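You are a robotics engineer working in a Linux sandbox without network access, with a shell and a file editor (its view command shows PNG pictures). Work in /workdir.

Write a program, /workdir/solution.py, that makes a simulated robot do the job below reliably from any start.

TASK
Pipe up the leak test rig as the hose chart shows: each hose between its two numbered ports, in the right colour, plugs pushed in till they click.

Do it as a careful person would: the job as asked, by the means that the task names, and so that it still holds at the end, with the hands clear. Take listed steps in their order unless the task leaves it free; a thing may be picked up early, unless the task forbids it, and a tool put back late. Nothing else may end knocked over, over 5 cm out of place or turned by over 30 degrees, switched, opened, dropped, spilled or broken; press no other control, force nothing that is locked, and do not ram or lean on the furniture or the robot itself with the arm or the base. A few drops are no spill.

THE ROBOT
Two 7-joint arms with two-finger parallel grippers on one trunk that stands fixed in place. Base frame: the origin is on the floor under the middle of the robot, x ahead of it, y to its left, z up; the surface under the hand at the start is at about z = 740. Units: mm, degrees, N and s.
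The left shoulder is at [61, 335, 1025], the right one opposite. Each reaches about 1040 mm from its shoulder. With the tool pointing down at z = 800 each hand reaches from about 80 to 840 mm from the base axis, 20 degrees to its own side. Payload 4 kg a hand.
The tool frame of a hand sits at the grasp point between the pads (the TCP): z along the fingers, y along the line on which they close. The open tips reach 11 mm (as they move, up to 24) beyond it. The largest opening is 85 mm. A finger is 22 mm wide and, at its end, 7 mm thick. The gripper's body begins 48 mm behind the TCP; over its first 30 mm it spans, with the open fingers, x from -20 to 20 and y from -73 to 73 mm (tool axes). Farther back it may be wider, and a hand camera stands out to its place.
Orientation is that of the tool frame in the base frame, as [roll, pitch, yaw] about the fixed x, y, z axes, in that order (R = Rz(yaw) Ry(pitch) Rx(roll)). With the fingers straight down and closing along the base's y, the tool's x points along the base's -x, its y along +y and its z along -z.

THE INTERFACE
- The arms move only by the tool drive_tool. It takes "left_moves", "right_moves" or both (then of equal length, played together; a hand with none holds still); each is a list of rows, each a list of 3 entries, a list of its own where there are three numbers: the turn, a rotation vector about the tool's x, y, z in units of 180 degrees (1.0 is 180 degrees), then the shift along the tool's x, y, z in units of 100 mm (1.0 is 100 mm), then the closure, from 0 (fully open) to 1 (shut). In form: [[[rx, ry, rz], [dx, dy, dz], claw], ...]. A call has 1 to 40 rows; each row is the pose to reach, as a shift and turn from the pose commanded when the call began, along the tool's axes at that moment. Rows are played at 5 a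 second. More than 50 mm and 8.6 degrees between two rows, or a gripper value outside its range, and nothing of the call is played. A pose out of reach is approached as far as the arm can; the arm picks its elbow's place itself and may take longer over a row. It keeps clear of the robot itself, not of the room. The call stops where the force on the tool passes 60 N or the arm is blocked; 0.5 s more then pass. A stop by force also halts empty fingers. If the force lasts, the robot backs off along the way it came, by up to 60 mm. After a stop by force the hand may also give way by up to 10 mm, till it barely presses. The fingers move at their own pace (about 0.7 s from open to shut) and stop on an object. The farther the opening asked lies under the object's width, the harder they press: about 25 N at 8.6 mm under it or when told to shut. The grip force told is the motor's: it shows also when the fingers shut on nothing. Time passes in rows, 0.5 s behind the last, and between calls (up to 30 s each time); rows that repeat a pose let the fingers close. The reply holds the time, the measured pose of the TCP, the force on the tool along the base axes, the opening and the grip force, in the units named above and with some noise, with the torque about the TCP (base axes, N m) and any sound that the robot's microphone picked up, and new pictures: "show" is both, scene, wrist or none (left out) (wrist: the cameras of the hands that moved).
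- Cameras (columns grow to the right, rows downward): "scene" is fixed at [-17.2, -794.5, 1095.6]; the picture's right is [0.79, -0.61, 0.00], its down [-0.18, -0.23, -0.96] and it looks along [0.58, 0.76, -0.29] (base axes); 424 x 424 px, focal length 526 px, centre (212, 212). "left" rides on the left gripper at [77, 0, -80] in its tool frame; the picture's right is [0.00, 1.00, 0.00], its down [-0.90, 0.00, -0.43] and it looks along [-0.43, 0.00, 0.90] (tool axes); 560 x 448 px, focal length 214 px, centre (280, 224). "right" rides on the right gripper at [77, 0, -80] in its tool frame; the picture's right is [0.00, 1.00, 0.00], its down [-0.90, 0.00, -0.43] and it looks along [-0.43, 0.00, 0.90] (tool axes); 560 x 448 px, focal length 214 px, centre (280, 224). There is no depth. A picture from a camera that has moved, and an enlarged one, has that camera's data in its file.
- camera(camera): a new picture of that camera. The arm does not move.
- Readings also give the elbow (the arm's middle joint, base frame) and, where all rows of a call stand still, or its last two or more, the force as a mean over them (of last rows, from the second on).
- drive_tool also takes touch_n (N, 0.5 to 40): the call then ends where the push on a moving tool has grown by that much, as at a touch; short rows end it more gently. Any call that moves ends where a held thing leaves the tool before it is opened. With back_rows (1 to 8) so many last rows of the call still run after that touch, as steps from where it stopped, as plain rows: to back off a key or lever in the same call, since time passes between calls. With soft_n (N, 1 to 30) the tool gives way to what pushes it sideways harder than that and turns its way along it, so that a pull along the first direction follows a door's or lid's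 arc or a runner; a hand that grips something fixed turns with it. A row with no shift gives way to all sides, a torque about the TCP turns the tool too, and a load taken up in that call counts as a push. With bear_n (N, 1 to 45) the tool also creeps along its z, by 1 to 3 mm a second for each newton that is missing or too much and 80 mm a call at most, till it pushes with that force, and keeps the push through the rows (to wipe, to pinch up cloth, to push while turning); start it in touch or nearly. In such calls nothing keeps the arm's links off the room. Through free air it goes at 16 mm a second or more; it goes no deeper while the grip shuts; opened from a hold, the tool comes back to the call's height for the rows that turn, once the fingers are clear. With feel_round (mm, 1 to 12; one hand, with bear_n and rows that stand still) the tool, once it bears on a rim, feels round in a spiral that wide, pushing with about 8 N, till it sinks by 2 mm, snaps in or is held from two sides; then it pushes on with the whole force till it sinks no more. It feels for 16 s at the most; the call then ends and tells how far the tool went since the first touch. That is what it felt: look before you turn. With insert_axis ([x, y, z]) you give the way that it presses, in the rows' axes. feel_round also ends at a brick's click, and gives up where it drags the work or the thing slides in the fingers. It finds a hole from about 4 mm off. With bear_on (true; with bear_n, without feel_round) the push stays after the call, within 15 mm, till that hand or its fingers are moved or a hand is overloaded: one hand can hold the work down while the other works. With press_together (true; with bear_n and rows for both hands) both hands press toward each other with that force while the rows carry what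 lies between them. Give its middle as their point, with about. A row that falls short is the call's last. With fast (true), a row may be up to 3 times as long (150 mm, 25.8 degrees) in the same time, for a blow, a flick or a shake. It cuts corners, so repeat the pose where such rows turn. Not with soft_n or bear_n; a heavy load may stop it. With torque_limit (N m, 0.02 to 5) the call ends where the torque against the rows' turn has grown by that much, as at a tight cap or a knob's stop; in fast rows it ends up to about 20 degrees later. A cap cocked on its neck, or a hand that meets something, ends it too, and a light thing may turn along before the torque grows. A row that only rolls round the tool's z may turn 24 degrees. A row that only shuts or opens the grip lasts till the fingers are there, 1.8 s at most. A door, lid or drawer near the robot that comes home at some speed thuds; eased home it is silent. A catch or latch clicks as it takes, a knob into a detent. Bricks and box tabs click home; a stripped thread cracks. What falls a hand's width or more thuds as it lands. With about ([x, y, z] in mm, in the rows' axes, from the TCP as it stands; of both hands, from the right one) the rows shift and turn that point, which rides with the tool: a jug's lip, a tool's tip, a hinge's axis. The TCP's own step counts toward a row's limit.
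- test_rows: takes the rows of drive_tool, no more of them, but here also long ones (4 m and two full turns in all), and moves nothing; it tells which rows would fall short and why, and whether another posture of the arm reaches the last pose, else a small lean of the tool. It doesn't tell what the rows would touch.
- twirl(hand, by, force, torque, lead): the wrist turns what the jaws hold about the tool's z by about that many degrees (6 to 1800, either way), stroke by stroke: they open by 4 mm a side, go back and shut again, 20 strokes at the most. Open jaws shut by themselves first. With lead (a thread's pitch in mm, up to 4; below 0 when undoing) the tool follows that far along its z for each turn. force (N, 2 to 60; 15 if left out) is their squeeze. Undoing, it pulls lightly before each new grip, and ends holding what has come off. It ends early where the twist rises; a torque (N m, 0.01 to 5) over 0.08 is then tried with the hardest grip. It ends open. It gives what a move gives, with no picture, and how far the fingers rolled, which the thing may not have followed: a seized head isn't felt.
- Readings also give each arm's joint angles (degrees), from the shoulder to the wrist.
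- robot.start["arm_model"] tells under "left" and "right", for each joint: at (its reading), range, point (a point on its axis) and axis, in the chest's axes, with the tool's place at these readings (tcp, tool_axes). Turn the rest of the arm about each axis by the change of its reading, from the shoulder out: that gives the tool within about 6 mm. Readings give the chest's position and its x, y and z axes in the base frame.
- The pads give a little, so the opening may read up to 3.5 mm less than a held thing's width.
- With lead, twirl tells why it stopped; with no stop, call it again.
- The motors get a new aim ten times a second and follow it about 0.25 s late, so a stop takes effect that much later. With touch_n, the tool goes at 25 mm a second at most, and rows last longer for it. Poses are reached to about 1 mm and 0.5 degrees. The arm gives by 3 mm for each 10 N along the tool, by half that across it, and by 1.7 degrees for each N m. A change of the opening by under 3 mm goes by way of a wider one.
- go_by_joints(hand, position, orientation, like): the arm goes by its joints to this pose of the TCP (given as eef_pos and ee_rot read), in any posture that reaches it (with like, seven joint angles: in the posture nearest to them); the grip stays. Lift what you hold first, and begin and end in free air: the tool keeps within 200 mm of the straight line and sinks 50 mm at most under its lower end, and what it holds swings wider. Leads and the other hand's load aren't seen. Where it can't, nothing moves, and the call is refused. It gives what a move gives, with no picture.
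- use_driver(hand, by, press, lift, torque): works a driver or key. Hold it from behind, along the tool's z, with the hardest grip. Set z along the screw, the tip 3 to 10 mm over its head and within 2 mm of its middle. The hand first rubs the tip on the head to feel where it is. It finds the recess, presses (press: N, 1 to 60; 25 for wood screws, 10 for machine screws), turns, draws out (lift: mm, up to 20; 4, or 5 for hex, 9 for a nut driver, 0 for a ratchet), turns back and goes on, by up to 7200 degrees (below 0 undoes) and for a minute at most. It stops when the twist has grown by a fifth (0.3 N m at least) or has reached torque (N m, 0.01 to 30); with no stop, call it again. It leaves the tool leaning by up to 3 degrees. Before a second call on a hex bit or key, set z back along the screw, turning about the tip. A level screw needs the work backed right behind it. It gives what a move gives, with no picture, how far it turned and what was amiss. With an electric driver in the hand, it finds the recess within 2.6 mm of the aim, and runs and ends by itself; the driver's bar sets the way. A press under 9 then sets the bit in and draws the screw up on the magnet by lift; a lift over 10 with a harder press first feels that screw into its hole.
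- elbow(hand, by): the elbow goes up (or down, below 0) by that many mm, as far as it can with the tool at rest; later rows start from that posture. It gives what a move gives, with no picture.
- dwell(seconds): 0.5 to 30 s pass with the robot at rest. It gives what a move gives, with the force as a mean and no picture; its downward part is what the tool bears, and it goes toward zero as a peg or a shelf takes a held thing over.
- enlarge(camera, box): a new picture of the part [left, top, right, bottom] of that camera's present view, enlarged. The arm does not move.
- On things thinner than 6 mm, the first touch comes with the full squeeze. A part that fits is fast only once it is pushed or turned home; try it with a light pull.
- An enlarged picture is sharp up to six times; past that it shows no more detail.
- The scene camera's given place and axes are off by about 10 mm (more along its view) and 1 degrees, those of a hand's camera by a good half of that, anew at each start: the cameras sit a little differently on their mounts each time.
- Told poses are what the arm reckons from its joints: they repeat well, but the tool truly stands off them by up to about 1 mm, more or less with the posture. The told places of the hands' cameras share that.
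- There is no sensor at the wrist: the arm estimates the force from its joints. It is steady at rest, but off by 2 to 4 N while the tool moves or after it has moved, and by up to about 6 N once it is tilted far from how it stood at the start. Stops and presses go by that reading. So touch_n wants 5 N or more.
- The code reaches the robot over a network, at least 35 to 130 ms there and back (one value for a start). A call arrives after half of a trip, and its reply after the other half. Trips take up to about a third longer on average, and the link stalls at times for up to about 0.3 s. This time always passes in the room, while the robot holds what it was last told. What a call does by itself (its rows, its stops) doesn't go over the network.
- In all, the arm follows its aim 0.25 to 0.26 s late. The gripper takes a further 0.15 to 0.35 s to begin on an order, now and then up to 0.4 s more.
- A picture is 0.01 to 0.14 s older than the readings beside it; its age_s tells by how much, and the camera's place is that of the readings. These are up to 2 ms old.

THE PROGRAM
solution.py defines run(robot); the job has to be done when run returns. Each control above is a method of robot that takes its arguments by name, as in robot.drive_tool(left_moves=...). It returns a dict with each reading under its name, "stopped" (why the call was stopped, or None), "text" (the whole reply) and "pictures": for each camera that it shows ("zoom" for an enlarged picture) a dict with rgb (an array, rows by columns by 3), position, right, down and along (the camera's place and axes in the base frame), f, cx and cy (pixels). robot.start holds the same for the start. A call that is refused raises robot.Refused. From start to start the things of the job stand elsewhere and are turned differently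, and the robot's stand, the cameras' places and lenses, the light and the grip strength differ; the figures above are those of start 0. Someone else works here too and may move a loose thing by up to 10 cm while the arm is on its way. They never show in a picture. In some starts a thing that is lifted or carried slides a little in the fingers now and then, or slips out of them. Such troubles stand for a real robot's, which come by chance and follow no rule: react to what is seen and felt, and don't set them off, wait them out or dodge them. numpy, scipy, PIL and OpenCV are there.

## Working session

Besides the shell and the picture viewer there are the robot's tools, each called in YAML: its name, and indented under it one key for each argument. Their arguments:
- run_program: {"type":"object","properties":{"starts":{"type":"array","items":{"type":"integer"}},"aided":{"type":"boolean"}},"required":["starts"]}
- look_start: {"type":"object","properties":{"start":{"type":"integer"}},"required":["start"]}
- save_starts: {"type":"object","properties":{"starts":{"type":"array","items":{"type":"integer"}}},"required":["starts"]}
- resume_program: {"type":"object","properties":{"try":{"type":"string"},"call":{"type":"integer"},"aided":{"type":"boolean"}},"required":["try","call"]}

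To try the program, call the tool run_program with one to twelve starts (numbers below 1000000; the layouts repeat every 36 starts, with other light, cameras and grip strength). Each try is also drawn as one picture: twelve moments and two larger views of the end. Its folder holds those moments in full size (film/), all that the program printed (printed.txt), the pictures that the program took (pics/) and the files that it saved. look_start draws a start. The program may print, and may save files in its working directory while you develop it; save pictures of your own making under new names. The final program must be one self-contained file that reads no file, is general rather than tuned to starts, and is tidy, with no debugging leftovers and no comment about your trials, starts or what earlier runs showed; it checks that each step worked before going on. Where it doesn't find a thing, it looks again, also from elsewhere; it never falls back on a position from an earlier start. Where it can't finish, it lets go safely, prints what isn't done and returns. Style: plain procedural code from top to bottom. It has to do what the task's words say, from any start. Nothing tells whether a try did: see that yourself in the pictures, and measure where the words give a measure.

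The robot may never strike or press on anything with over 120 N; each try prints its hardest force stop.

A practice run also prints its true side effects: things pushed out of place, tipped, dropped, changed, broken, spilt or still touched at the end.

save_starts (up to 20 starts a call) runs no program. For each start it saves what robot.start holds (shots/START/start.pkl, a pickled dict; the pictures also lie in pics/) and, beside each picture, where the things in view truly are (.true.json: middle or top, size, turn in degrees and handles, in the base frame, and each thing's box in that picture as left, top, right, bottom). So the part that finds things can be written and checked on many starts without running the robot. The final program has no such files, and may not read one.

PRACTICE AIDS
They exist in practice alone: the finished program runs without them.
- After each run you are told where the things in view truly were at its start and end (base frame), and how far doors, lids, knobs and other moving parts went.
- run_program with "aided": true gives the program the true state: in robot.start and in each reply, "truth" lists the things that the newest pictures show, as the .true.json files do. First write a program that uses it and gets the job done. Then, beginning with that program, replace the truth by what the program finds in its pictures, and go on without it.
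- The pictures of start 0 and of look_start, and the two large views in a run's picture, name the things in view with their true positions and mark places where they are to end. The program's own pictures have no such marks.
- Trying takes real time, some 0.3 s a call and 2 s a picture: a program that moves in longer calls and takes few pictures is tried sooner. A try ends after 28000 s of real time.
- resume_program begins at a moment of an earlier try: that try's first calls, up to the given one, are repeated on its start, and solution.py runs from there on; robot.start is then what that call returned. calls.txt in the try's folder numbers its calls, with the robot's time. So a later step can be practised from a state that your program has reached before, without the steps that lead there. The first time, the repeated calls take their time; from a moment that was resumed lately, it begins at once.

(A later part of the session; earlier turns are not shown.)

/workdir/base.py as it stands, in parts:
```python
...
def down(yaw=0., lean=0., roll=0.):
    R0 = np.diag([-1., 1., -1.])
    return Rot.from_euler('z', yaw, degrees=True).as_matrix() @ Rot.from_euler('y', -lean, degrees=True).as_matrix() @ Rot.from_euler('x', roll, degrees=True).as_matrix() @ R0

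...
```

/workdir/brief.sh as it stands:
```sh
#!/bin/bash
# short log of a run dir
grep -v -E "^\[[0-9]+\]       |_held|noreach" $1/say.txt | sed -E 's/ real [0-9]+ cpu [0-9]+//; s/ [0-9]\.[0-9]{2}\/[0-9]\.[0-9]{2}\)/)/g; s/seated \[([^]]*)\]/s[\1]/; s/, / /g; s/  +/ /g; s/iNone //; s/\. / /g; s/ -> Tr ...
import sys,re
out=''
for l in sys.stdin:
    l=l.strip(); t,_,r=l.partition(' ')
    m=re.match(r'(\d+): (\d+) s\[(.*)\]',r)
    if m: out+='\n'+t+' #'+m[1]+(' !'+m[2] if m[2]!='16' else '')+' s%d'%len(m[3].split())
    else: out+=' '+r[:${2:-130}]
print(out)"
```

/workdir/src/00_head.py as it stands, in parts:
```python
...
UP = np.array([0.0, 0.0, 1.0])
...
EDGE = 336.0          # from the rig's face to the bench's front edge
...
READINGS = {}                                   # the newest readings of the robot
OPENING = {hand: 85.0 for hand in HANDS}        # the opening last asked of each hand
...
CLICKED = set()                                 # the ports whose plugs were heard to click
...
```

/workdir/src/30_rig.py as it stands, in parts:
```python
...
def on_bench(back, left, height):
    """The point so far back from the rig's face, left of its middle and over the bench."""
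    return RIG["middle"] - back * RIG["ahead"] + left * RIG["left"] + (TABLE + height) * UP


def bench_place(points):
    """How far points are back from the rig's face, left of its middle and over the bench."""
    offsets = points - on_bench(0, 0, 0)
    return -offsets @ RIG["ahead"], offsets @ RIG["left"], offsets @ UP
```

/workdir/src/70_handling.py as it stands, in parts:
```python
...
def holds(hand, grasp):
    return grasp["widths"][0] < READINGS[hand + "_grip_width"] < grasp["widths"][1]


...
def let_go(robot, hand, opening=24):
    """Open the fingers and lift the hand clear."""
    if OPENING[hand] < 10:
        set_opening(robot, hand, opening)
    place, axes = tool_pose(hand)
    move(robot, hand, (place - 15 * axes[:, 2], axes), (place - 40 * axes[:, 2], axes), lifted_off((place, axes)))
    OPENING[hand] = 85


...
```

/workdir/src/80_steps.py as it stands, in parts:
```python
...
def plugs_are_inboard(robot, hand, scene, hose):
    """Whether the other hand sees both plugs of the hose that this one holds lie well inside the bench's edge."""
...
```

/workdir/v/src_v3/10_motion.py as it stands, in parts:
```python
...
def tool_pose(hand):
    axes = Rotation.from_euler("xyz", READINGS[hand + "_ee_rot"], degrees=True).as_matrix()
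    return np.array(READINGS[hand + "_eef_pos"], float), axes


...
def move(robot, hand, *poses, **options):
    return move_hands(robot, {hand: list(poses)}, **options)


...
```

```bash
cd /workdir; python3 - <<'EOF'
def sub(f,a,b):
    s=open(f).read(); assert s.count(a)==1,(f,a,s.count(a)); open(f,'w').write(s.replace(a,b))
sub('src/80_steps.py','''    if holds(hand, grasp) and bench_place(tool_pose(hand)[0])[0] > EDGE - 30 \\
            and not plugs_are_inboard(robot, hand, scene, hose):
        inboard = (poses[-3][0] - 100 * UP, poses[-3][1])
        move(robot, hand, *poses[:1:-1], *poses[3:5], inboard, step=20, rest=1, ease=True)
''','''    at_edge = holds(hand, grasp) and bench_place(tool_pose(hand)[0])[0] > EDGE - 60
    if at_edge and not plugs_are_inboard(robot, hand, scene, hose):
        hanging, landing, trailing, (place, axes) = poses[2:6]
        move(robot, hand, trailing, hanging, landing, trailing, (place - 100 * UP, axes), step=20, rest=1, ease=True)
''')
sub('src/70_handling.py','''    """Open the fingers and lift the hand clear."""
    if OPENING[hand] < 10:
''','''    """Open the fingers and lift the hand clear. What is still held high up is first brought down."""
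    if OPENING[hand] < 10:
        back, left, height = bench_place(tool_pose(hand)[0])
        if height > 110 and READINGS[hand + "_grip_width"] > 2:
            move(robot, hand, (on_bench(np.clip(back, 80, 230), left, 60), tool_pose(hand)[1]), touch_n=12)
''')
EOF
cp -r src v/src_v4; ./mk.sh
```

```text
(no output)
```

run_program:
  starts: [18,20,22,23,25,27,28,30,31,33,34,35]

```text
start 18: the program ran to its end; ended at 1786 s after 1568 calls; force stops 0; side effects: none; picture: runs/024_start18/film.png
truly, at the start (base frame, mm): yellow hose middle [467.0, 407.0, 748.0]; yellow hose plug middle [556.0, 482.0, 749.0], turned -62.0 degrees; yellow hose plug middle [579.0, 430.0, 748.0], turned -64.0 degrees; yellow hose middle [468.0, 272.0, 744.0]; yellow hose plug middle [581.0, 280.0, 748.0], turned -98.0 degrees; yellow hose plug middle [575.0, 234.0, 748.0], turned -98.0 degrees; blue hose middle [438.0, 395.0, 747.0]; blue hose plug middle [548.0, 374.0, 749.0], turned -111.0 degrees; blue hose plug middle [535.0, 337.0, 748.0], turned -112.0 degrees; blue hose middle [476.0, 147.0, 744.0]; blue hose plug middle [589.0, 153.0, 748.0], turned -98.0 degrees; blue hose plug middle [582.0, 108.0, 748.0], turned -98.0 degrees; blue hose middle [529.0, -42.0, 744.0]; blue hose plug middle [641.0, -23.0, 748.0], turned -92.0 degrees; blue hose plug middle [639.0, -69.0, 748.0], turned -92.0 degrees; red hose middle [457.0, 50.0, 744.0]
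truly, at the end (base frame, mm): yellow hose middle [570.0, 347.0, 759.0]; yellow hose plug middle [680.0, 391.0, 770.0], turned -90.0 degrees; yellow hose plug middle [680.0, 302.0, 770.0], turned -90.0 degrees; yellow hose middle [570.0, 388.0, 756.0]; yellow hose plug middle [680.0, 432.0, 770.0], turned -90.0 degrees; yellow hose plug middle [680.0, 344.0, 770.0], turned -90.0 degrees; blue hose middle [570.0, 168.0, 759.0]; blue hose plug middle [680.0, 212.0, 770.0], turned -90.0 degrees; blue hose plug middle [680.0, 123.0, 770.0], turned -90.0 degrees; blue hose middle [577.0, 171.0, 756.0]; blue hose plug middle [680.0, 259.0, 770.0], turned -89.0 degrees; blue hose plug middle [680.0, 82.0, 770.0], turned -91.0 degrees; blue hose middle [473.0, -15.0, 747.0]; blue hose plug middle [584.0, 18.0, 748.0], turned -87.0 degrees; blue hose plug middle [583.0, -60.0, 748.0], turned -102.0 degrees; red hose middle [353.0, 51.0, 743.0]
solution.py:1516: RuntimeWarning: invalid value encountered in arccos
  say('  grip', hand, np.round(bench_place(grasp['point'])), f"i{grasp.get('index')} yaw {heading(np.cross(ax[:, 1], UP)):.0f} tilt {np.degrees(np.arccos(-ax[2, 2])):.0f} open {grasp['opening']} room {grasp['room']:.1f} price {grasp['price']:.1f} -> {w} {READINGS[hand + '_grip_width']}")
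Not done: no hose is made between ports 7 and 10 (blue), 11 and 14 (red), 12 and 15 (red), 13 and 16 (red)

start 20: the program ran to its end; ended at 925 s after 707 calls; force stops 0; side effects: none; picture: runs/024_start20/film.png
truly, at the start (base frame, mm): yellow hose middle [491.0, 397.0, 744.0]; yellow hose plug middle [605.0, 394.0, 748.0], turned -103.0 degrees; yellow hose plug middle [594.0, 349.0, 748.0], turned -103.0 degrees; yellow hose middle [444.0, 173.0, 746.0]; yellow hose plug middle [555.0, 148.0, 754.0], turned -114.0 degrees; yellow hose plug middle [536.0, 105.0, 748.0], turned -115.0 degrees; blue hose middle [534.0, 172.0, 744.0]; blue hose plug middle [639.0, 214.0, 748.0], turned -82.0 degrees; blue hose plug middle [650.0, 160.0, 748.0], turned -84.0 degrees; blue hose middle [523.0, 65.0, 744.0]; blue hose plug middle [636.0, 77.0, 748.0], turned -96.0 degrees; blue hose plug middle [632.0, 31.0, 748.0], turned -96.0 degrees; blue hose middle [459.0, -139.0, 744.0]; blue hose plug middle [573.0, -134.0, 748.0], turned -100.0 degrees; blue hose plug middle [565.0, -179.0, 748.0], turned -100.0 degrees; red hose middle [460.0, -70.0, 744.0]
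truly, at the end (base frame, mm): yellow hose middle [570.0, 289.0, 757.0]; yellow hose plug middle [680.0, 333.0, 770.0], turned -90.0 degrees; yellow hose plug middle [680.0, 244.0, 770.0], turned -90.0 degrees; yellow hose middle [570.0, 247.0, 759.0]; yellow hose plug middle [680.0, 291.0, 770.0], turned -90.0 degrees; yellow hose plug middle [680.0, 202.0, 770.0], turned -90.0 degrees; blue hose middle [570.0, 68.0, 759.0]; blue hose plug middle [680.0, 112.0, 770.0], turned -90.0 degrees; blue hose plug middle [680.0, 24.0, 770.0], turned -90.0 degrees; blue hose middle [577.0, 71.0, 756.0]; blue hose plug middle [680.0, 159.0, 770.0], turned -88.0 degrees; blue hose plug middle [680.0, -18.0, 770.0], turned -91.0 degrees; blue hose middle [572.0, 1.0, 761.0]; blue hose plug middle [680.0, 65.0, 770.0], turned -90.0 degrees; blue hose plug middle [680.0, -65.0, 770.0], turned -91.0 degrees; red hose middle [572.0, -220.0, 758.0]
All hoses are plugged in as the chart shows.

start 22: the program ran to its end; ended at 1096 s after 809 calls; force stops 0; side effects: none; picture: runs/024_start22/film.png
truly, at the start (base frame, mm): yellow hose middle [469.0, 379.0, 744.0]; yellow hose plug middle [583.0, 371.0, 748.0], turned -106.0 degrees; yellow hose plug middle [570.0, 326.0, 748.0], turned -106.0 degrees; yellow hose middle [499.0, 197.0, 746.0]; yellow hose plug middle [596.0, 141.0, 748.0], turned -130.0 degrees; yellow hose plug middle [585.0, 125.0, 748.0], turned -120.0 degrees; blue hose middle [509.0, 242.0, 746.0]; blue hose plug middle [616.0, 270.0, 748.0], turned -86.0 degrees; blue hose plug middle [621.0, 244.0, 748.0], turned -79.0 degrees; blue hose middle [467.0, 52.0, 744.0]; blue hose plug middle [578.0, 77.0, 748.0], turned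 -89.0 degrees; blue hose plug middle [579.0, 31.0, 748.0], turned -89.0 degrees; blue hose middle [447.0, -126.0, 744.0]; blue hose plug middle [560.0, -134.0, 748.0], turned -106.0 degrees; blue hose plug middle [548.0, -178.0, 748.0], turned -105.0 degrees; red hose middle [530.0, -100.0, 744.0]
truly, at the end (base frame, mm): yellow hose middle [570.0, 288.0, 755.0]; yellow hose plug middle [680.0, 332.0, 770.0], turned -90.0 degrees; yellow hose plug middle [680.0, 244.0, 769.0], turned -90.0 degrees; yellow hose middle [570.0, 246.0, 758.0]; yellow hose plug middle [680.0, 290.0, 770.0], turned -90.0 degrees; yellow hose plug middle [680.0, 201.0, 770.0], turned -90.0 degrees; blue hose middle [570.0, 69.0, 757.0]; blue hose plug middle [680.0, 112.0, 770.0], turned -90.0 degrees; blue hose plug middle [680.0, 24.0, 770.0], turned -90.0 degrees; blue hose middle [577.0, 70.0, 755.0]; blue hose plug middle [680.0, 159.0, 770.0], turned -89.0 degrees; blue hose plug middle [680.0, -18.0, 770.0], turned -91.0 degrees; blue hose middle [572.0, 0.0, 760.0]; blue hose plug middle [680.0, 65.0, 770.0], turned -90.0 degrees; blue hose plug middle [680.0, -65.0, 769.0], turned -90.0 degrees; red hose middle [584.0, -234.0, 761.0]
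All hoses are plugged in as the chart shows.

start 23: the program ran to its end; ended at 926 s after 709 calls; force stops 0; side effects: none; picture: runs/024_start23/film.png
truly, at the start (base frame, mm): yellow hose middle [515.0, 316.0, 744.0]; yellow hose plug middle [625.0, 347.0, 748.0], turned -86.0 degrees; yellow hose plug middle [628.0, 301.0, 748.0], turned -86.0 degrees; yellow hose middle [483.0, 88.0, 744.0]; yellow hose plug middle [591.0, 125.0, 748.0], turned -83.0 degrees; yellow hose plug middle [597.0, 80.0, 748.0], turned -83.0 degrees; blue hose middle [471.0, 167.0, 744.0]; blue hose plug middle [565.0, 230.0, 748.0], turned -68.0 degrees; blue hose plug middle [583.0, 188.0, 748.0], turned -68.0 degrees; blue hose middle [517.0, -24.0, 744.0]; blue hose plug middle [627.0, 6.0, 748.0], turned -87.0 degrees; blue hose plug middle [629.0, -40.0, 748.0], turned -87.0 degrees; blue hose middle [476.0, -228.0, 744.0]; blue hose plug middle [583.0, -189.0, 748.0], turned -82.0 degrees; blue hose plug middle [589.0, -235.0, 748.0], turned -82.0 degrees; red hose middle [501.0, -97.0, 744.0]
truly, at the end (base frame, mm): yellow hose middle [570.0, 238.0, 755.0]; yellow hose plug middle [680.0, 282.0, 770.0], turned -90.0 degrees; yellow hose plug middle [680.0, 194.0, 769.0], turned -90.0 degrees; yellow hose middle [570.0, 196.0, 758.0]; yellow hose plug middle [680.0, 240.0, 770.0], turned -90.0 degrees; yellow hose plug middle [680.0, 151.0, 769.0], turned -90.0 degrees; blue hose middle [570.0, 18.0, 758.0]; blue hose plug middle [680.0, 62.0, 770.0], turned -90.0 degrees; blue hose plug middle [680.0, -26.0, 770.0], turned -90.0 degrees; blue hose middle [577.0, 20.0, 755.0]; blue hose plug middle [680.0, 109.0, 770.0], turned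 -89.0 degrees; blue hose plug middle [680.0, -68.0, 770.0], turned -91.0 degrees; blue hose middle [572.0, -49.0, 761.0]; blue hose plug middle [680.0, 15.0, 770.0], turned -90.0 degrees; blue hose plug middle [680.0, -115.0, 770.0], turned -90.0 degrees; red hose middle [572.0, -314.0, 759.0]
All hoses are plugged in as the chart shows.

start 25: the program ran to its end; ended at 1001 s after 743 calls; force stops 0; side effects: none; picture: runs/024_start25/film.png
truly, at the start (base frame, mm): yellow hose middle [420.0, 237.0, 744.0]; yellow hose plug middle [507.0, 310.0, 748.0], turned -62.0 degrees; yellow hose plug middle [529.0, 269.0, 748.0], turned -62.0 degrees; yellow hose middle [474.0, 115.0, 744.0]; yellow hose plug middle [585.0, 140.0, 748.0], turned -89.0 degrees; yellow hose plug middle [585.0, 94.0, 748.0], turned -89.0 degrees; blue hose middle [503.0, 238.0, 752.0]; blue hose plug middle [615.0, 251.0, 748.0], turned -97.0 degrees; blue hose plug middle [610.0, 205.0, 749.0], turned -96.0 degrees; blue hose middle [527.0, 15.0, 744.0]; blue hose plug middle [641.0, 25.0, 748.0], turned -96.0 degrees; blue hose plug middle [636.0, -20.0, 748.0], turned -96.0 degrees; blue hose middle [457.0, -188.0, 744.0]; blue hose plug middle [571.0, -186.0, 748.0], turned -101.0 degrees; blue hose plug middle [562.0, -231.0, 748.0], turned -101.0 degrees; red hose middle [467.0, -99.0, 744.0]
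truly, at the end (base frame, mm): yellow hose middle [570.0, 239.0, 757.0]; yellow hose plug middle [680.0, 283.0, 770.0], turned -90.0 degrees; yellow hose plug middle [680.0, 194.0, 770.0], turned -91.0 degrees; yellow hose middle [570.0, 197.0, 759.0]; yellow hose plug middle [680.0, 241.0, 770.0], turned -90.0 degrees; yellow hose plug middle [680.0, 152.0, 770.0], turned -90.0 degrees; blue hose middle [570.0, 18.0, 764.0]; blue hose plug middle [680.0, 63.0, 770.0], turned -90.0 degrees; blue hose plug middle [680.0, -26.0, 770.0], turned -90.0 degrees; blue hose middle [577.0, 20.0, 756.0]; blue hose plug middle [680.0, 109.0, 770.0], turned -89.0 degrees; blue hose plug middle [680.0, -68.0, 770.0], turned -90.0 degrees; blue hose middle [572.0, -49.0, 761.0]; blue hose plug middle [680.0, 16.0, 770.0], turned -90.0 degrees; blue hose plug middle [680.0, -115.0, 770.0], turned -90.0 degrees; red hose middle [572.0, -269.0, 758.0]
All hoses are plugged in as the chart shows.

start 27: the program ran to its end; ended at 924 s after 710 calls; force stops 0; side effects: none; picture: runs/024_start27/film.png
truly, at the start (base frame, mm): yellow hose middle [417.0, 380.0, 746.0]; yellow hose plug middle [528.0, 350.0, 748.0], turned -116.0 degrees; yellow hose plug middle [506.0, 310.0, 749.0], turned -115.0 degrees; yellow hose middle [475.0, 148.0, 744.0]; yellow hose plug middle [587.0, 172.0, 748.0], turned -90.0 degrees; yellow hose plug middle [587.0, 126.0, 748.0], turned -90.0 degrees; blue hose middle [512.0, 319.0, 744.0]; blue hose plug middle [626.0, 304.0, 748.0], turned -109.0 degrees; blue hose plug middle [609.0, 261.0, 748.0], turned -109.0 degrees; blue hose middle [517.0, 61.0, 744.0]; blue hose plug middle [631.0, 63.0, 748.0], turned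 -101.0 degrees; blue hose plug middle [622.0, 18.0, 748.0], turned -101.0 degrees; blue hose middle [445.0, -167.0, 744.0]; blue hose plug middle [545.0, -112.0, 748.0], turned -73.0 degrees; blue hose plug middle [558.0, -156.0, 748.0], turned -73.0 degrees; red hose middle [509.0, -103.0, 746.0]
truly, at the end (base frame, mm): yellow hose middle [570.0, 288.0, 761.0]; yellow hose plug middle [680.0, 244.0, 770.0], turned 90.0 degrees; yellow hose plug middle [680.0, 333.0, 770.0], turned 90.0 degrees; yellow hose middle [569.0, 246.0, 759.0]; yellow hose plug middle [680.0, 291.0, 770.0], turned -90.0 degrees; yellow hose plug middle [680.0, 202.0, 770.0], turned -90.0 degrees; blue hose middle [570.0, 69.0, 759.0]; blue hose plug middle [680.0, 113.0, 770.0], turned -90.0 degrees; blue hose plug middle [680.0, 24.0, 770.0], turned -90.0 degrees; blue hose middle [577.0, 71.0, 756.0]; blue hose plug middle [680.0, 159.0, 770.0], turned -88.0 degrees; blue hose plug middle [680.0, -18.0, 770.0], turned -91.0 degrees; blue hose middle [572.0, 1.0, 762.0]; blue hose plug middle [680.0, 66.0, 770.0], turned -90.0 degrees; blue hose plug middle [680.0, -65.0, 770.0], turned -91.0 degrees; red hose middle [572.0, -225.0, 759.0]
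All hoses are plugged in as the chart shows.

start 28: the program ran to its end; ended at 1373 s after 1176 calls; force stops 0; side effects: none; picture: runs/024_start28/film.png
truly, at the start (base frame, mm): yellow hose middle [491.0, 400.0, 748.0]; yellow hose plug middle [464.0, 511.0, 748.0], turned 3.0 degrees; yellow hose plug middle [498.0, 511.0, 748.0], turned 8.0 degrees; yellow hose middle [493.0, 284.0, 744.0]; yellow hose plug middle [606.0, 273.0, 748.0], turned -107.0 degrees; yellow hose plug middle [593.0, 229.0, 748.0], turned -107.0 degrees; blue hose middle [504.0, 343.0, 746.0]; blue hose plug middle [614.0, 372.0, 748.0], turned -88.0 degrees; blue hose plug middle [616.0, 321.0, 748.0], turned -89.0 degrees; blue hose middle [516.0, 165.0, 744.0]; blue hose plug middle [630.0, 162.0, 748.0], turned -103.0 degrees; blue hose plug middle [619.0, 118.0, 748.0], turned -103.0 degrees; blue hose middle [434.0, -13.0, 744.0]; blue hose plug middle [550.0, -4.0, 754.0], turned -97.0 degrees; blue hose plug middle [534.0, -72.0, 748.0], turned -108.0 degrees; red hose middle [523.0, 18.0, 746.0]
truly, at the end (base frame, mm): yellow hose middle [570.0, 388.0, 760.0]; yellow hose plug middle [680.0, 343.0, 770.0], turned 90.0 degrees; yellow hose plug middle [680.0, 432.0, 770.0], turned 90.0 degrees; yellow hose middle [570.0, 346.0, 758.0]; yellow hose plug middle [680.0, 390.0, 770.0], turned -90.0 degrees; yellow hose plug middle [680.0, 302.0, 769.0], turned -90.0 degrees; blue hose middle [570.0, 169.0, 758.0]; blue hose plug middle [680.0, 212.0, 770.0], turned -90.0 degrees; blue hose plug middle [680.0, 123.0, 770.0], turned -90.0 degrees; blue hose middle [577.0, 170.0, 755.0]; blue hose plug middle [680.0, 259.0, 770.0], turned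 -89.0 degrees; blue hose plug middle [680.0, 82.0, 770.0], turned -91.0 degrees; blue hose middle [572.0, 100.0, 762.0]; blue hose plug middle [680.0, 35.0, 770.0], turned 90.0 degrees; blue hose plug middle [680.0, 165.0, 769.0], turned 91.0 degrees; red hose middle [572.0, -164.0, 759.0]
All hoses are plugged in as the chart shows.

start 30: the program ran to its end; ended at 1083 s after 828 calls; force stops 0; side effects: none; picture: runs/024_start30/film.png
truly, at the start (base frame, mm): yellow hose middle [378.0, 274.0, 744.0]; yellow hose plug middle [492.0, 276.0, 748.0], turned -101.0 degrees; yellow hose plug middle [483.0, 230.0, 748.0], turned -101.0 degrees; yellow hose middle [478.0, 50.0, 744.0]; yellow hose plug middle [590.0, 66.0, 748.0], turned -93.0 degrees; yellow hose plug middle [588.0, 20.0, 748.0], turned -93.0 degrees; blue hose middle [453.0, 132.0, 744.0]; blue hose plug middle [560.0, 169.0, 748.0], turned -83.0 degrees; blue hose plug middle [566.0, 123.0, 748.0], turned -83.0 degrees; blue hose middle [408.0, -63.0, 744.0]; blue hose plug middle [518.0, -35.0, 748.0], turned -87.0 degrees; blue hose plug middle [520.0, -81.0, 748.0], turned -87.0 degrees; blue hose middle [432.0, -227.0, 747.0]; blue hose plug middle [546.0, -238.0, 748.0], turned -107.0 degrees; blue hose plug middle [526.0, -294.0, 748.0], turned -115.0 degrees; red hose middle [455.0, -213.0, 747.0]
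truly, at the end (base frame, mm): yellow hose middle [520.0, 188.0, 756.0]; yellow hose plug middle [630.0, 232.0, 770.0], turned -90.0 degrees; yellow hose plug middle [630.0, 144.0, 770.0], turned -90.0 degrees; yellow hose middle [520.0, 146.0, 759.0]; yellow hose plug middle [630.0, 190.0, 770.0], turned -90.0 degrees; yellow hose plug middle [630.0, 102.0, 770.0], turned -90.0 degrees; blue hose middle [520.0, -33.0, 758.0]; blue hose plug middle [630.0, 12.0, 770.0], turned -90.0 degrees; blue hose plug middle [630.0, -76.0, 770.0], turned -90.0 degrees; blue hose middle [527.0, -29.0, 756.0]; blue hose plug middle [630.0, 59.0, 770.0], turned -89.0 degrees; blue hose plug middle [630.0, -118.0, 770.0], turned -92.0 degrees; blue hose middle [522.0, -100.0, 762.0]; blue hose plug middle [630.0, -35.0, 770.0], turned -90.0 degrees; blue hose plug middle [630.0, -165.0, 770.0], turned -91.0 degrees; red hose middle [522.0, -364.0, 761.0]
All hoses are plugged in as the chart shows.

start 31: the program ran to its end; ended at 1800 s after 1696 calls; force stops 0; side effects: none; picture: runs/024_start31/film.png
truly, at the start (base frame, mm): yellow hose middle [580.0, 367.0, 744.0]; yellow hose plug middle [688.0, 403.0, 748.0], turned -83.0 degrees; yellow hose plug middle [693.0, 358.0, 748.0], turned -83.0 degrees; yellow hose middle [504.0, 235.0, 747.0]; yellow hose plug middle [618.0, 217.0, 748.0], turned -116.0 degrees; yellow hose plug middle [598.0, 176.0, 748.0], turned -116.0 degrees; blue hose middle [451.0, 313.0, 744.0]; blue hose plug middle [562.0, 295.0, 748.0], turned -109.0 degrees; blue hose plug middle [554.0, 277.0, 748.0], turned -97.0 degrees; blue hose middle [572.0, 197.0, 744.0]; blue hose plug middle [679.0, 159.0, 748.0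], turned -121.0 degrees; blue hose plug middle [655.0, 119.0, 748.0], turned -121.0 degrees; blue hose middle [463.0, -28.0, 744.0]; blue hose plug middle [574.0, -3.0, 748.0], turned -89.0 degrees; blue hose plug middle [575.0, -49.0, 748.0], turned -89.0 degrees; red hose middle [577.0, -55.0, 746.0]
truly, at the end (base frame, mm): yellow hose middle [620.0, 339.0, 757.0]; yellow hose plug middle [730.0, 383.0, 770.0], turned -90.0 degrees; yellow hose plug middle [730.0, 294.0, 770.0], turned -90.0 degrees; yellow hose middle [620.0, 288.0, 761.0]; yellow hose plug middle [730.0, 341.0, 770.0], turned -90.0 degrees; yellow hose plug middle [730.0, 252.0, 770.0], turned -90.0 degrees; blue hose middle [627.0, 121.0, 757.0]; blue hose plug middle [730.0, 209.0, 770.0], turned -89.0 degrees; blue hose plug middle [730.0, 32.0, 770.0], turned -91.0 degrees; blue hose middle [402.0, 214.0, 743.0]; blue hose plug middle [515.0, 240.0, 748.0], turned -89.0 degrees; blue hose plug middle [512.0, 184.0, 748.0], turned -92.0 degrees; blue hose middle [526.0, -27.0, 744.0]; blue hose plug middle [636.0, 10.0, 748.0], turned -86.0 degrees; blue hose plug middle [638.0, -68.0, 748.0], turned -99.0 degrees; red hose middle [403.0, 60.0, 744.0]
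solution.py:1516: RuntimeWarning: invalid value encountered in arccos
  say('  grip', hand, np.round(bench_place(grasp['point'])), f"i{grasp.get('index')} yaw {heading(np.cross(ax[:, 1], UP)):.0f} tilt {np.degrees(np.arccos(-ax[2, 2])):.0f} open {grasp['opening']} room {grasp['room']:.1f} price {grasp['price']:.1f} -> {w} {READINGS[hand + '_grip_width']}")
Not done: no hose is made between ports 6 and 8 (blue), 7 and 10 (blue), 11 and 14 (red), 12 and 15 (red), 13 and 16 (red)

start 33: the program ran to its end; ended at 1110 s after 847 calls; force stops 0; side effects: none; picture: runs/024_start33/film.png
truly, at the start (base frame, mm): yellow hose middle [391.0, 307.0, 744.0]; yellow hose plug middle [503.0, 326.0, 748.0], turned -92.0 degrees; yellow hose plug middle [502.0, 280.0, 748.0], turned -92.0 degrees; yellow hose middle [398.0, 133.0, 748.0]; yellow hose plug middle [505.0, 118.0, 750.0], turned 91.0 degrees; yellow hose plug middle [501.0, 93.0, 748.0], turned 61.0 degrees; blue hose middle [417.0, 218.0, 744.0]; blue hose plug middle [530.0, 229.0, 748.0], turned -96.0 degrees; blue hose plug middle [525.0, 183.0, 748.0], turned -96.0 degrees; blue hose middle [398.0, 24.0, 744.0]; blue hose plug middle [506.0, 6.0, 748.0], turned -112.0 degrees; blue hose plug middle [504.0, -14.0, 748.0], turned -100.0 degrees; blue hose middle [386.0, -249.0, 746.0]; blue hose plug middle [486.0, -188.0, 748.0], turned -70.0 degrees; blue hose plug middle [500.0, -245.0, 749.0], turned -76.0 degrees; red hose middle [415.0, -133.0, 744.0]
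truly, at the end (base frame, mm): yellow hose middle [470.0, 238.0, 757.0]; yellow hose plug middle [580.0, 283.0, 770.0], turned -90.0 degrees; yellow hose plug middle [580.0, 194.0, 770.0], turned -90.0 degrees; yellow hose middle [470.0, 196.0, 763.0]; yellow hose plug middle [580.0, 152.0, 770.0], turned 90.0 degrees; yellow hose plug middle [580.0, 241.0, 770.0], turned 90.0 degrees; blue hose middle [470.0, 18.0, 759.0]; blue hose plug middle [580.0, 63.0, 770.0], turned -90.0 degrees; blue hose plug middle [580.0, -26.0, 770.0], turned -91.0 degrees; blue hose middle [477.0, 21.0, 756.0]; blue hose plug middle [580.0, 109.0, 770.0], turned -89.0 degrees; blue hose plug middle [580.0, -68.0, 770.0], turned -91.0 degrees; blue hose middle [472.0, -49.0, 762.0]; blue hose plug middle [580.0, 16.0, 770.0], turned -90.0 degrees; blue hose plug middle [580.0, -115.0, 770.0], turned -90.0 degrees; red hose middle [472.0, -314.0, 760.0]
All hoses are plugged in as the chart shows.

start 34: the program ran to its end; ended at 936 s after 718 calls; force stops 0; side effects: none; picture: runs/024_start34/film.png
truly, at the start (base frame, mm): yellow hose middle [489.0, 271.0, 744.0]; yellow hose plug middle [600.0, 297.0, 748.0], turned -88.0 degrees; yellow hose plug middle [601.0, 251.0, 748.0], turned -88.0 degrees; yellow hose middle [451.0, 98.0, 744.0]; yellow hose plug middle [561.0, 128.0, 748.0], turned -87.0 degrees; yellow hose plug middle [564.0, 82.0, 748.0], turned -87.0 degrees; blue hose middle [362.0, 173.0, 744.0]; blue hose plug middle [472.0, 203.0, 748.0], turned -86.0 degrees; blue hose plug middle [475.0, 157.0, 748.0], turned -86.0 degrees; blue hose middle [460.0, -27.0, 744.0]; blue hose plug middle [564.0, 19.0, 748.0], turned -78.0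 degrees; blue hose plug middle [574.0, -26.0, 748.0], turned -78.0 degrees; blue hose middle [458.0, -204.0, 744.0]; blue hose plug middle [562.0, -158.0, 748.0], turned -78.0 degrees; blue hose plug middle [571.0, -203.0, 748.0], turned -78.0 degrees; red hose middle [465.0, -105.0, 744.0]
truly, at the end (base frame, mm): yellow hose middle [520.0, 239.0, 757.0]; yellow hose plug middle [630.0, 283.0, 770.0], turned -90.0 degrees; yellow hose plug middle [630.0, 194.0, 770.0], turned -90.0 degrees; yellow hose middle [519.0, 197.0, 759.0]; yellow hose plug middle [630.0, 241.0, 770.0], turned -90.0 degrees; yellow hose plug middle [630.0, 152.0, 770.0], turned -90.0 degrees; blue hose middle [520.0, 18.0, 759.0]; blue hose plug middle [630.0, 63.0, 770.0], turned -90.0 degrees; blue hose plug middle [630.0, -26.0, 770.0], turned -90.0 degrees; blue hose middle [527.0, 21.0, 756.0]; blue hose plug middle [630.0, 109.0, 770.0], turned -89.0 degrees; blue hose plug middle [630.0, -68.0, 770.0], turned -91.0 degrees; blue hose middle [522.0, -49.0, 762.0]; blue hose plug middle [630.0, 16.0, 770.0], turned -90.0 degrees; blue hose plug middle [630.0, -115.0, 770.0], turned -91.0 degrees; red hose middle [522.0, -314.0, 761.0]
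All hoses are plugged in as the chart shows.

start 35: the program ran to its end; ended at 885 s after 683 calls; force stops 0; side effects: none; picture: runs/024_start35/film.png
truly, at the start (base frame, mm): yellow hose middle [488.0, 368.0, 744.0]; yellow hose plug middle [599.0, 340.0, 748.0], turned -116.0 degrees; yellow hose plug middle [579.0, 299.0, 748.0], turned -116.0 degrees; yellow hose middle [532.0, 111.0, 744.0]; yellow hose plug middle [645.0, 129.0, 748.0], turned -92.0 degrees; yellow hose plug middle [643.0, 84.0, 748.0], turned -93.0 degrees; blue hose middle [456.0, 164.0, 744.0]; blue hose plug middle [548.0, 230.0, 748.0], turned -66.0 degrees; blue hose plug middle [567.0, 188.0, 748.0], turned -66.0 degrees; blue hose middle [469.0, -2.0, 746.0]; blue hose plug middle [578.0, 30.0, 749.0], turned 119.0 degrees; blue hose plug middle [556.0, 71.0, 749.0], turned 118.0 degrees; blue hose middle [465.0, -172.0, 744.0]; blue hose plug middle [578.0, -183.0, 748.0], turned -107.0 degrees; blue hose plug middle [565.0, -227.0, 748.0], turned -107.0 degrees; red hose middle [529.0, -82.0, 744.0]
truly, at the end (base frame, mm): yellow hose middle [570.0, 238.0, 757.0]; yellow hose plug middle [680.0, 283.0, 770.0], turned -90.0 degrees; yellow hose plug middle [680.0, 194.0, 770.0], turned -90.0 degrees; yellow hose middle [569.0, 196.0, 759.0]; yellow hose plug middle [680.0, 241.0, 770.0], turned -90.0 degrees; yellow hose plug middle [680.0, 152.0, 770.0], turned -90.0 degrees; blue hose middle [577.0, 21.0, 757.0]; blue hose plug middle [680.0, 109.0, 770.0], turned -89.0 degrees; blue hose plug middle [680.0, -68.0, 770.0], turned -91.0 degrees; blue hose middle [570.0, 18.0, 761.0]; blue hose plug middle [680.0, -26.0, 770.0], turned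 90.0 degrees; blue hose plug middle [680.0, 63.0, 770.0], turned 90.0 degrees; blue hose middle [572.0, -49.0, 762.0]; blue hose plug middle [680.0, 16.0, 770.0], turned -89.0 degrees; blue hose plug middle [680.0, -115.0, 770.0], turned -90.0 degrees; red hose middle [572.0, -314.0, 760.0]
All hoses are plugged in as the chart shows.
```

```bash
cd /workdir; cat > b2.sh <<'EOF'
#!/bin/bash
# log without the routine insertions
./brief.sh $1 ${2:-90} | sed -E 's/ p-?[0-9]+\)/)/g; s/ t1[3-8] o26//; s/ p0\.0//; s/PLUG_IN/IN/; s/ push//; s/ [0-9]+_trail//; s/ nostop//' | grep -v -E "^\[[0-9]+\] #[0-9]+ s[0-9]+ IN [a-z]\([^)]*\) -> [0-9]+ [lr] \[[^]]*\] y-?[0-9]+( t[0-9]+ o[0-9]+)? r[0-9.]+( p[01]\.[0-9])? w1[345]\.[0-9] S -?[0-9.]+ F-?[0-9]+$"
EOF
chmod +x b2.sh; for s in 18 31; do echo "== $s"; ./b2.sh runs/024_start$s | cut -c1-260; done
```

```text
== 18

[37] #001 s0 PARK y(140,379,9 y28) y(118,327,9 y25) l [294 293 6.] i30 y71 t15 o20 r-0.8 p9.7 w4.4 to [406 404 33.] trail True
[85] #003 !15 s0
[102] #004 !15 s0
[163] #007 !15 s1
[179] #008 !15 s1
[193] #009 !15 s1 LAY_OUT b(248,381,24 y-17) l [289 395 17.] i4 y-23 t20 o20 r-1.0 p8.1 w5.2 to [157 166 35.]
[238] #010 s1
[254] #011 s1
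[271] #012 s1 IN y(84,205,8 y-46) -> 3 l [ 92 213 7.] y-46 t17 o20 r0.1 p9.3 w14.0 x 14.5 F-3 push x 13.9 F-4 push x 13.0 F1 push x 5.0 F-1 push x 13.1 F-2 push x 12.3 F-4 push x 12.5 F-1
[339] #021 s1
[354] #022 s1
[408] #025 s2
[426] #026 s2
[443] #027 s2 PARK b(113,182,8 y20) b(106,37,9 y-22) l [282 105 6.] i34 y97 t30 o20 r4.5 p1.7 w5.2 to [409 144 35.] trail True
[586] #033 s4 PARK r(134,-93,8 y-10) r(126,-48,7 y-10) l [309 -39 3.] i34 y81 t30 o20 r6.9 p0.7 w4.8 to [415 -46 38.] trail True short {'left': ([414.0 -18.0 175.0] [1.3 -23.1 -122.7] 0.1 [1.5 -1.2 1.4])} ['left hand ou
[828] #043 s8 IN b(56,-124,8 y-2) -> 7 -> plug_in False LAY_OUT b(58,-171,9 y-2) b(56,-124,8 y-2) r [ 103 -169 8.] i4 y1 t0 o20 r9.6 w5.2 to [159 -84 32.]
[925] #044 s8 IN b(111,-81,8 y3) -> 7 -> plug_in False LAY_OUT b(111,-81,8 y3) b(115,-156,9 y-10) r [ 160 -149 9.] i4 y-8 tnan o20 r9.4 w4.8 to [159 -64 32.]
[1006] #045 s8 IN b(113,-60,9 y0) -> 7 -> plug_in False LAY_OUT b(113,-60,9 y0) b(108,-79,8 y12) r [163 -61 13.] i5 y-1 t20 o20 r5.1 p1.6 w4.8 to [162 -84 35.]
[1053] #046 s8 IN b(112,-83,8 y3) -> 7 -> plug_in False LAY_OUT b(111,-161,8 y-10) b(112,-83,8 y3) r [ 156 -153 6.] i4 y-9 t0 o20 r9.6 w4.8 to [159 -64 34.]
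[1127] #047 s8 IN b(111,-66,7 y-1) -> 7 l [114 -66 7.] y-1 r19.3 p0.8 w14.8 short {'left': ([84.0 -17.0 354.0] [-35.5 -48.5 -321.3] 14.2 [0.1 0.0 2.3])} ['left hand o CARRY FAILED 14.8 []
[1158] #048 s8 IN b(111,-64,8 y1) -> 7 short {'left': ([132.0 -65.0 71.0] [-2.4 0.7 15.8] 0.2 [1.4 -2.0 1.9])} ['left hand out of l [114 -64 8.] y1 r20.0 p5.0 -> False 26.0 CARRY FAILED 26.0 ['left hand out of reach approached as far as the arm can: row 3 (row
[1181] #049 s8 IN b(112,-64,8 y1) -> 7 -> plug_in False LAY_OUT b(112,-64,8 y1) b(116,-147,8 y-14) r [ 160 -136 9.] i4 y-11 t0 o20 r9.6 w4.8 to [159 -84 32.]
[1218] #050 s8 IN b(116,-83,9 y3) -> 7 -> plug_in False LAY_OUT b(114,-152,7 y-8) b(116,-83,9 y3) r [ 159 -146 5.] i4 y-8 t0 o20 r9.5 w5.2 to [159 -64 35.]
[1282] #051 s8 IN b(110,-72,7 y-2) -> 7 -> plug_in False LAY_OUT b(110,-72,7 y-2) b(115,-147,8 y-13) r [ 159 -138 6.] i4 y-9 t0 o20 r9.6 w4.8 to [159 -94 35.]
[1324] #052 !15 s8
[1339] #053 !15 s8
[1355] #054 s8 IN b(110,-97,8 y5) -> 7 -> plug_in False LAY_OUT b(110,-97,8 y5) b(114,-173,7 y-13) r [ 158 -162 6.] i4 y-13 t0 o20 r9.5 w5.2 to [159 -64 34.]
[1424] #055 s8 IN b(113,-64,7 y4) -> 7 -> plug_in False LAY_OUT b(113,-64,7 y4) b(117,-146,7 y-11) r [ 162 -137 5.] i4 y-10 t0 o20 r9.6 w4.8 to [159 -84 35.]
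[1465] #056 s8 IN b(113,-81,9 y2) -> 7 -> plug_in False LAY_OUT b(113,-81,9 y2) b(113,-161,8 y-11) r [ 158 -152 5.] i4 y-13 t0 o20 r9.6 w4.8 to [159 -64 35.]
[1545] #057 s8 IN b(113,-66,7 y3) -> 7 -> plug_in False LAY_OUT b(113,-66,7 y3) b(116,-146,8 y-10) r [ 161 -138 6.] i4 y-10 t0 o20 r9.6 w4.8 to [159 -84 34.]
[1584] #058 s8 IN b(113,-82,7 y2) -> 7 -> plug_in False LAY_OUT b(113,-82,7 y2) b(116,-160,7 y-12) r [ 160 -150 6.] i4 y-12 t0 o20 r9.6 w4.8 to [159 -64 34.]
[1643] #059 s8 IN b(111,-65,7 y5) -> 7 -> plug_in False LAY_OUT b(114,-149,8 y-12) b(111,-65,7 y5) r [ 159 -142 5.] i4 y-8 t0 o20 r9.5 w4.8 to [159 -84 35.]
[1685] #060 s8 IN b(114,-82,8 y3) -> 7 -> plug_in False LAY_OUT b(114,-82,8 y3) b(115,-162,7 y-12) r [ 160 -152 7.] i4 y-12 t0 o20 r9.6 w4.8 to [159 -64 33.]
[1755] #061 s8 IN b(110,-64,7 y6) -> 7 -> plug_in False LAY_OUT b(110,-64,7 y6) b(113,-149,9 y-11) r [ 158 -141 5.] i4 y-10 t0 o20 r9.5 w4.8 to [159 -84 35.]
== 31

[37] #001 s0 PARK b(193,226,9 y-6) b(185,245,9 y-20) l [364 281 5.] i34 y71 t30 o20 r4.4 p0.6 w5.3 to [415 403 36.] trail True
[161] #007 s2 PARK y(149,126,10 y-26) y(128,167,10 y-25) l [308 209 3.] i34 y60 t30 o20 r3.5 p1.2 w5.3 to [415 63 39.] trail True
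[206] #009 s2 PARK b(68,110,9 y-31) b(94,68,9 y-30) l [236 184 5.] i34 y60 t30 o20 r5.8 p0.8 w5.3 to [415 163 36.] trail True
[339] #015 s4 PARK r(77,-45,9 y26) r(57,-87,9 y25) l [ 236 -129 10.] i33 y103 t30 o20 r7.6 p1.4 w5.3 to [415 13 34.] trail True
[386] #017 s4 IN b(175,-55,10 y0) -> 5 -> plug_in False LAY_OUT b(176,-101,9 y1) b(175,-55,10 y0) r [ 221 -102 9.] i4 y1 t0 o20 r9.5 w5.3 to [159 -74 32.]
[536] #022 s6 IN b(111,-72,10 y3) -> 6 -> plug_in False LAY_OUT b(111,-72,10 y3) b(114,-154,10 y-11) r [162 -75 8.] i5 y3 t20 o20 r5.2 p1.6 w4.8 to [162 -54 35.]
[610] #023 s6 IN b(112,-53,10 y3) -> 6 -> plug_in False LAY_OUT b(112,-53,10 y3) b(117,-138,10 y-13) r [ 162 -127 8.] i4 y-13 t0 o20 r9.4 w4.8 to [159 -74 32.]
[688] #024 s6 IN b(111,-72,9 y1) -> 6 -> plug_in False LAY_OUT b(111,-72,9 y1) b(108,-127,9 y-4) r [162 -73 8.] i5 y1 t20 o20 r5.3 p1.6 w5.3 to [162 -54 35.]
[765] #025 s6 IN b(111,-51,9 y6) -> 6 -> plug_in False LAY_OUT b(106,-121,9 y-4) b(111,-51,9 y6) r [ 151 -118 8.] i4 y-4 t0 o20 r9.5 w5.3 to [159 -74 32.]
[837] #026 s6 IN b(111,-72,10 y4) -> 6 -> plug_in False LAY_OUT b(111,-72,10 y4) b(114,-157,10 y-12) r [161 -76 9.] i5 y4 t20 o20 r4.9 p1.6 w4.8 to [162 -54 35.]
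[918] #027 s6 IN b(111,-52,10 y3) -> 6 -> plug_in False LAY_OUT b(111,-52,10 y3) b(117,-137,10 y-14) r [ 161 -126 9.] i4 y-11 t0 o20 r9.5 w4.8 to [159 -74 32.]
[996] #028 s6 IN b(112,-72,9 y4) -> 6 -> plug_in False LAY_OUT b(112,-72,9 y4) b(113,-151,9 y-11) r [162 -74 7.] i5 y-3 t20 o20 r5.3 p1.6 w5.3 to [162 -54 35.]
[1073] #029 s6 IN b(110,-49,9 y6) -> 6 -> plug_in False LAY_OUT b(108,-129,9 y-9) b(110,-49,9 y6) r [ 153 -122 8.] i4 y-9 tnan o20 r9.7 w5.3 to [159 -64 32.]
[1147] #030 s6 IN b(110,-62,10 y5) -> 6 -> plug_in False LAY_OUT b(110,-62,10 y5) b(114,-146,11 y-11) r [160 -66 8.] i5 y4 t20 o20 r5.4 p1.6 w4.8 to [162 -44 35.]
[1220] #031 s6 IN b(111,-43,9 y4) -> 6 -> plug_in False LAY_OUT b(111,-43,9 y4) b(116,-128,10 y-13) r [ 161 -118 9.] i4 y-12 t0 o20 r9.5 w4.8 to [159 -64 32.]
[1295] #032 s6 IN b(111,-63,9 y3) -> 6 -> plug_in False LAY_OUT b(111,-63,9 y3) b(112,-142,9 y-11) r [162 -66 7.] i5 y3 t20 o20 r5.3 p1.6 w5.3 to [162 -44 36.]
[1369] #033 s6 IN b(112,-42,9 y5) -> 6 -> plug_in False LAY_OUT b(112,-42,9 y5) b(110,-119,9 y-9) r [ 155 -112 8.] i4 y-6 t0 o20 r9.5 w4.8 to [159 -64 32.]
[1447] #034 s6 IN b(111,-61,9 y4) -> 6 -> plug_in False LAY_OUT b(114,-143,10 y-10) b(111,-61,9 y4) r [ 164 -134 9.] i5 y-10 t20 o20 r5.1 p1.6 w4.8 to [162 -44 35.]
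[1520] #035 s6 IN b(112,-41,9 y3) -> 6 -> plug_in False LAY_OUT b(112,-41,9 y3) b(112,-119,9 y-11) r [ 157 -111 8.] i4 y-11 t0 o20 r9.6 w5.3 to [159 -64 32.]
[1593] #036 s6 IN b(112,-62,9 y5) -> 6 -> plug_in False LAY_OUT b(112,-62,9 y5) b(115,-144,11 y-11) r [163 -66 8.] i5 y3 t20 o20 r5.4 p1.6 w4.8 to [162 -44 35.]
[1660] #037 s6 IN b(111,-43,9 y3) -> 6 -> plug_in False LAY_OUT b(111,-43,9 y3) b(117,-127,10 y-14) r [ 162 -116 8.] i4 y-11 t0 o20 r9.5 w4.8 to [159 -64 32.]
[1737] #038 s6 IN b(112,-62,9 y2) -> 6 -> plug_in False LAY_OUT b(114,-138,9 y-11) b(112,-62,9 y2) r [163 -64 7.] i5 y2 t20 o20 r5.2 p1.6 w5.3 to [162 -44 36.]
```

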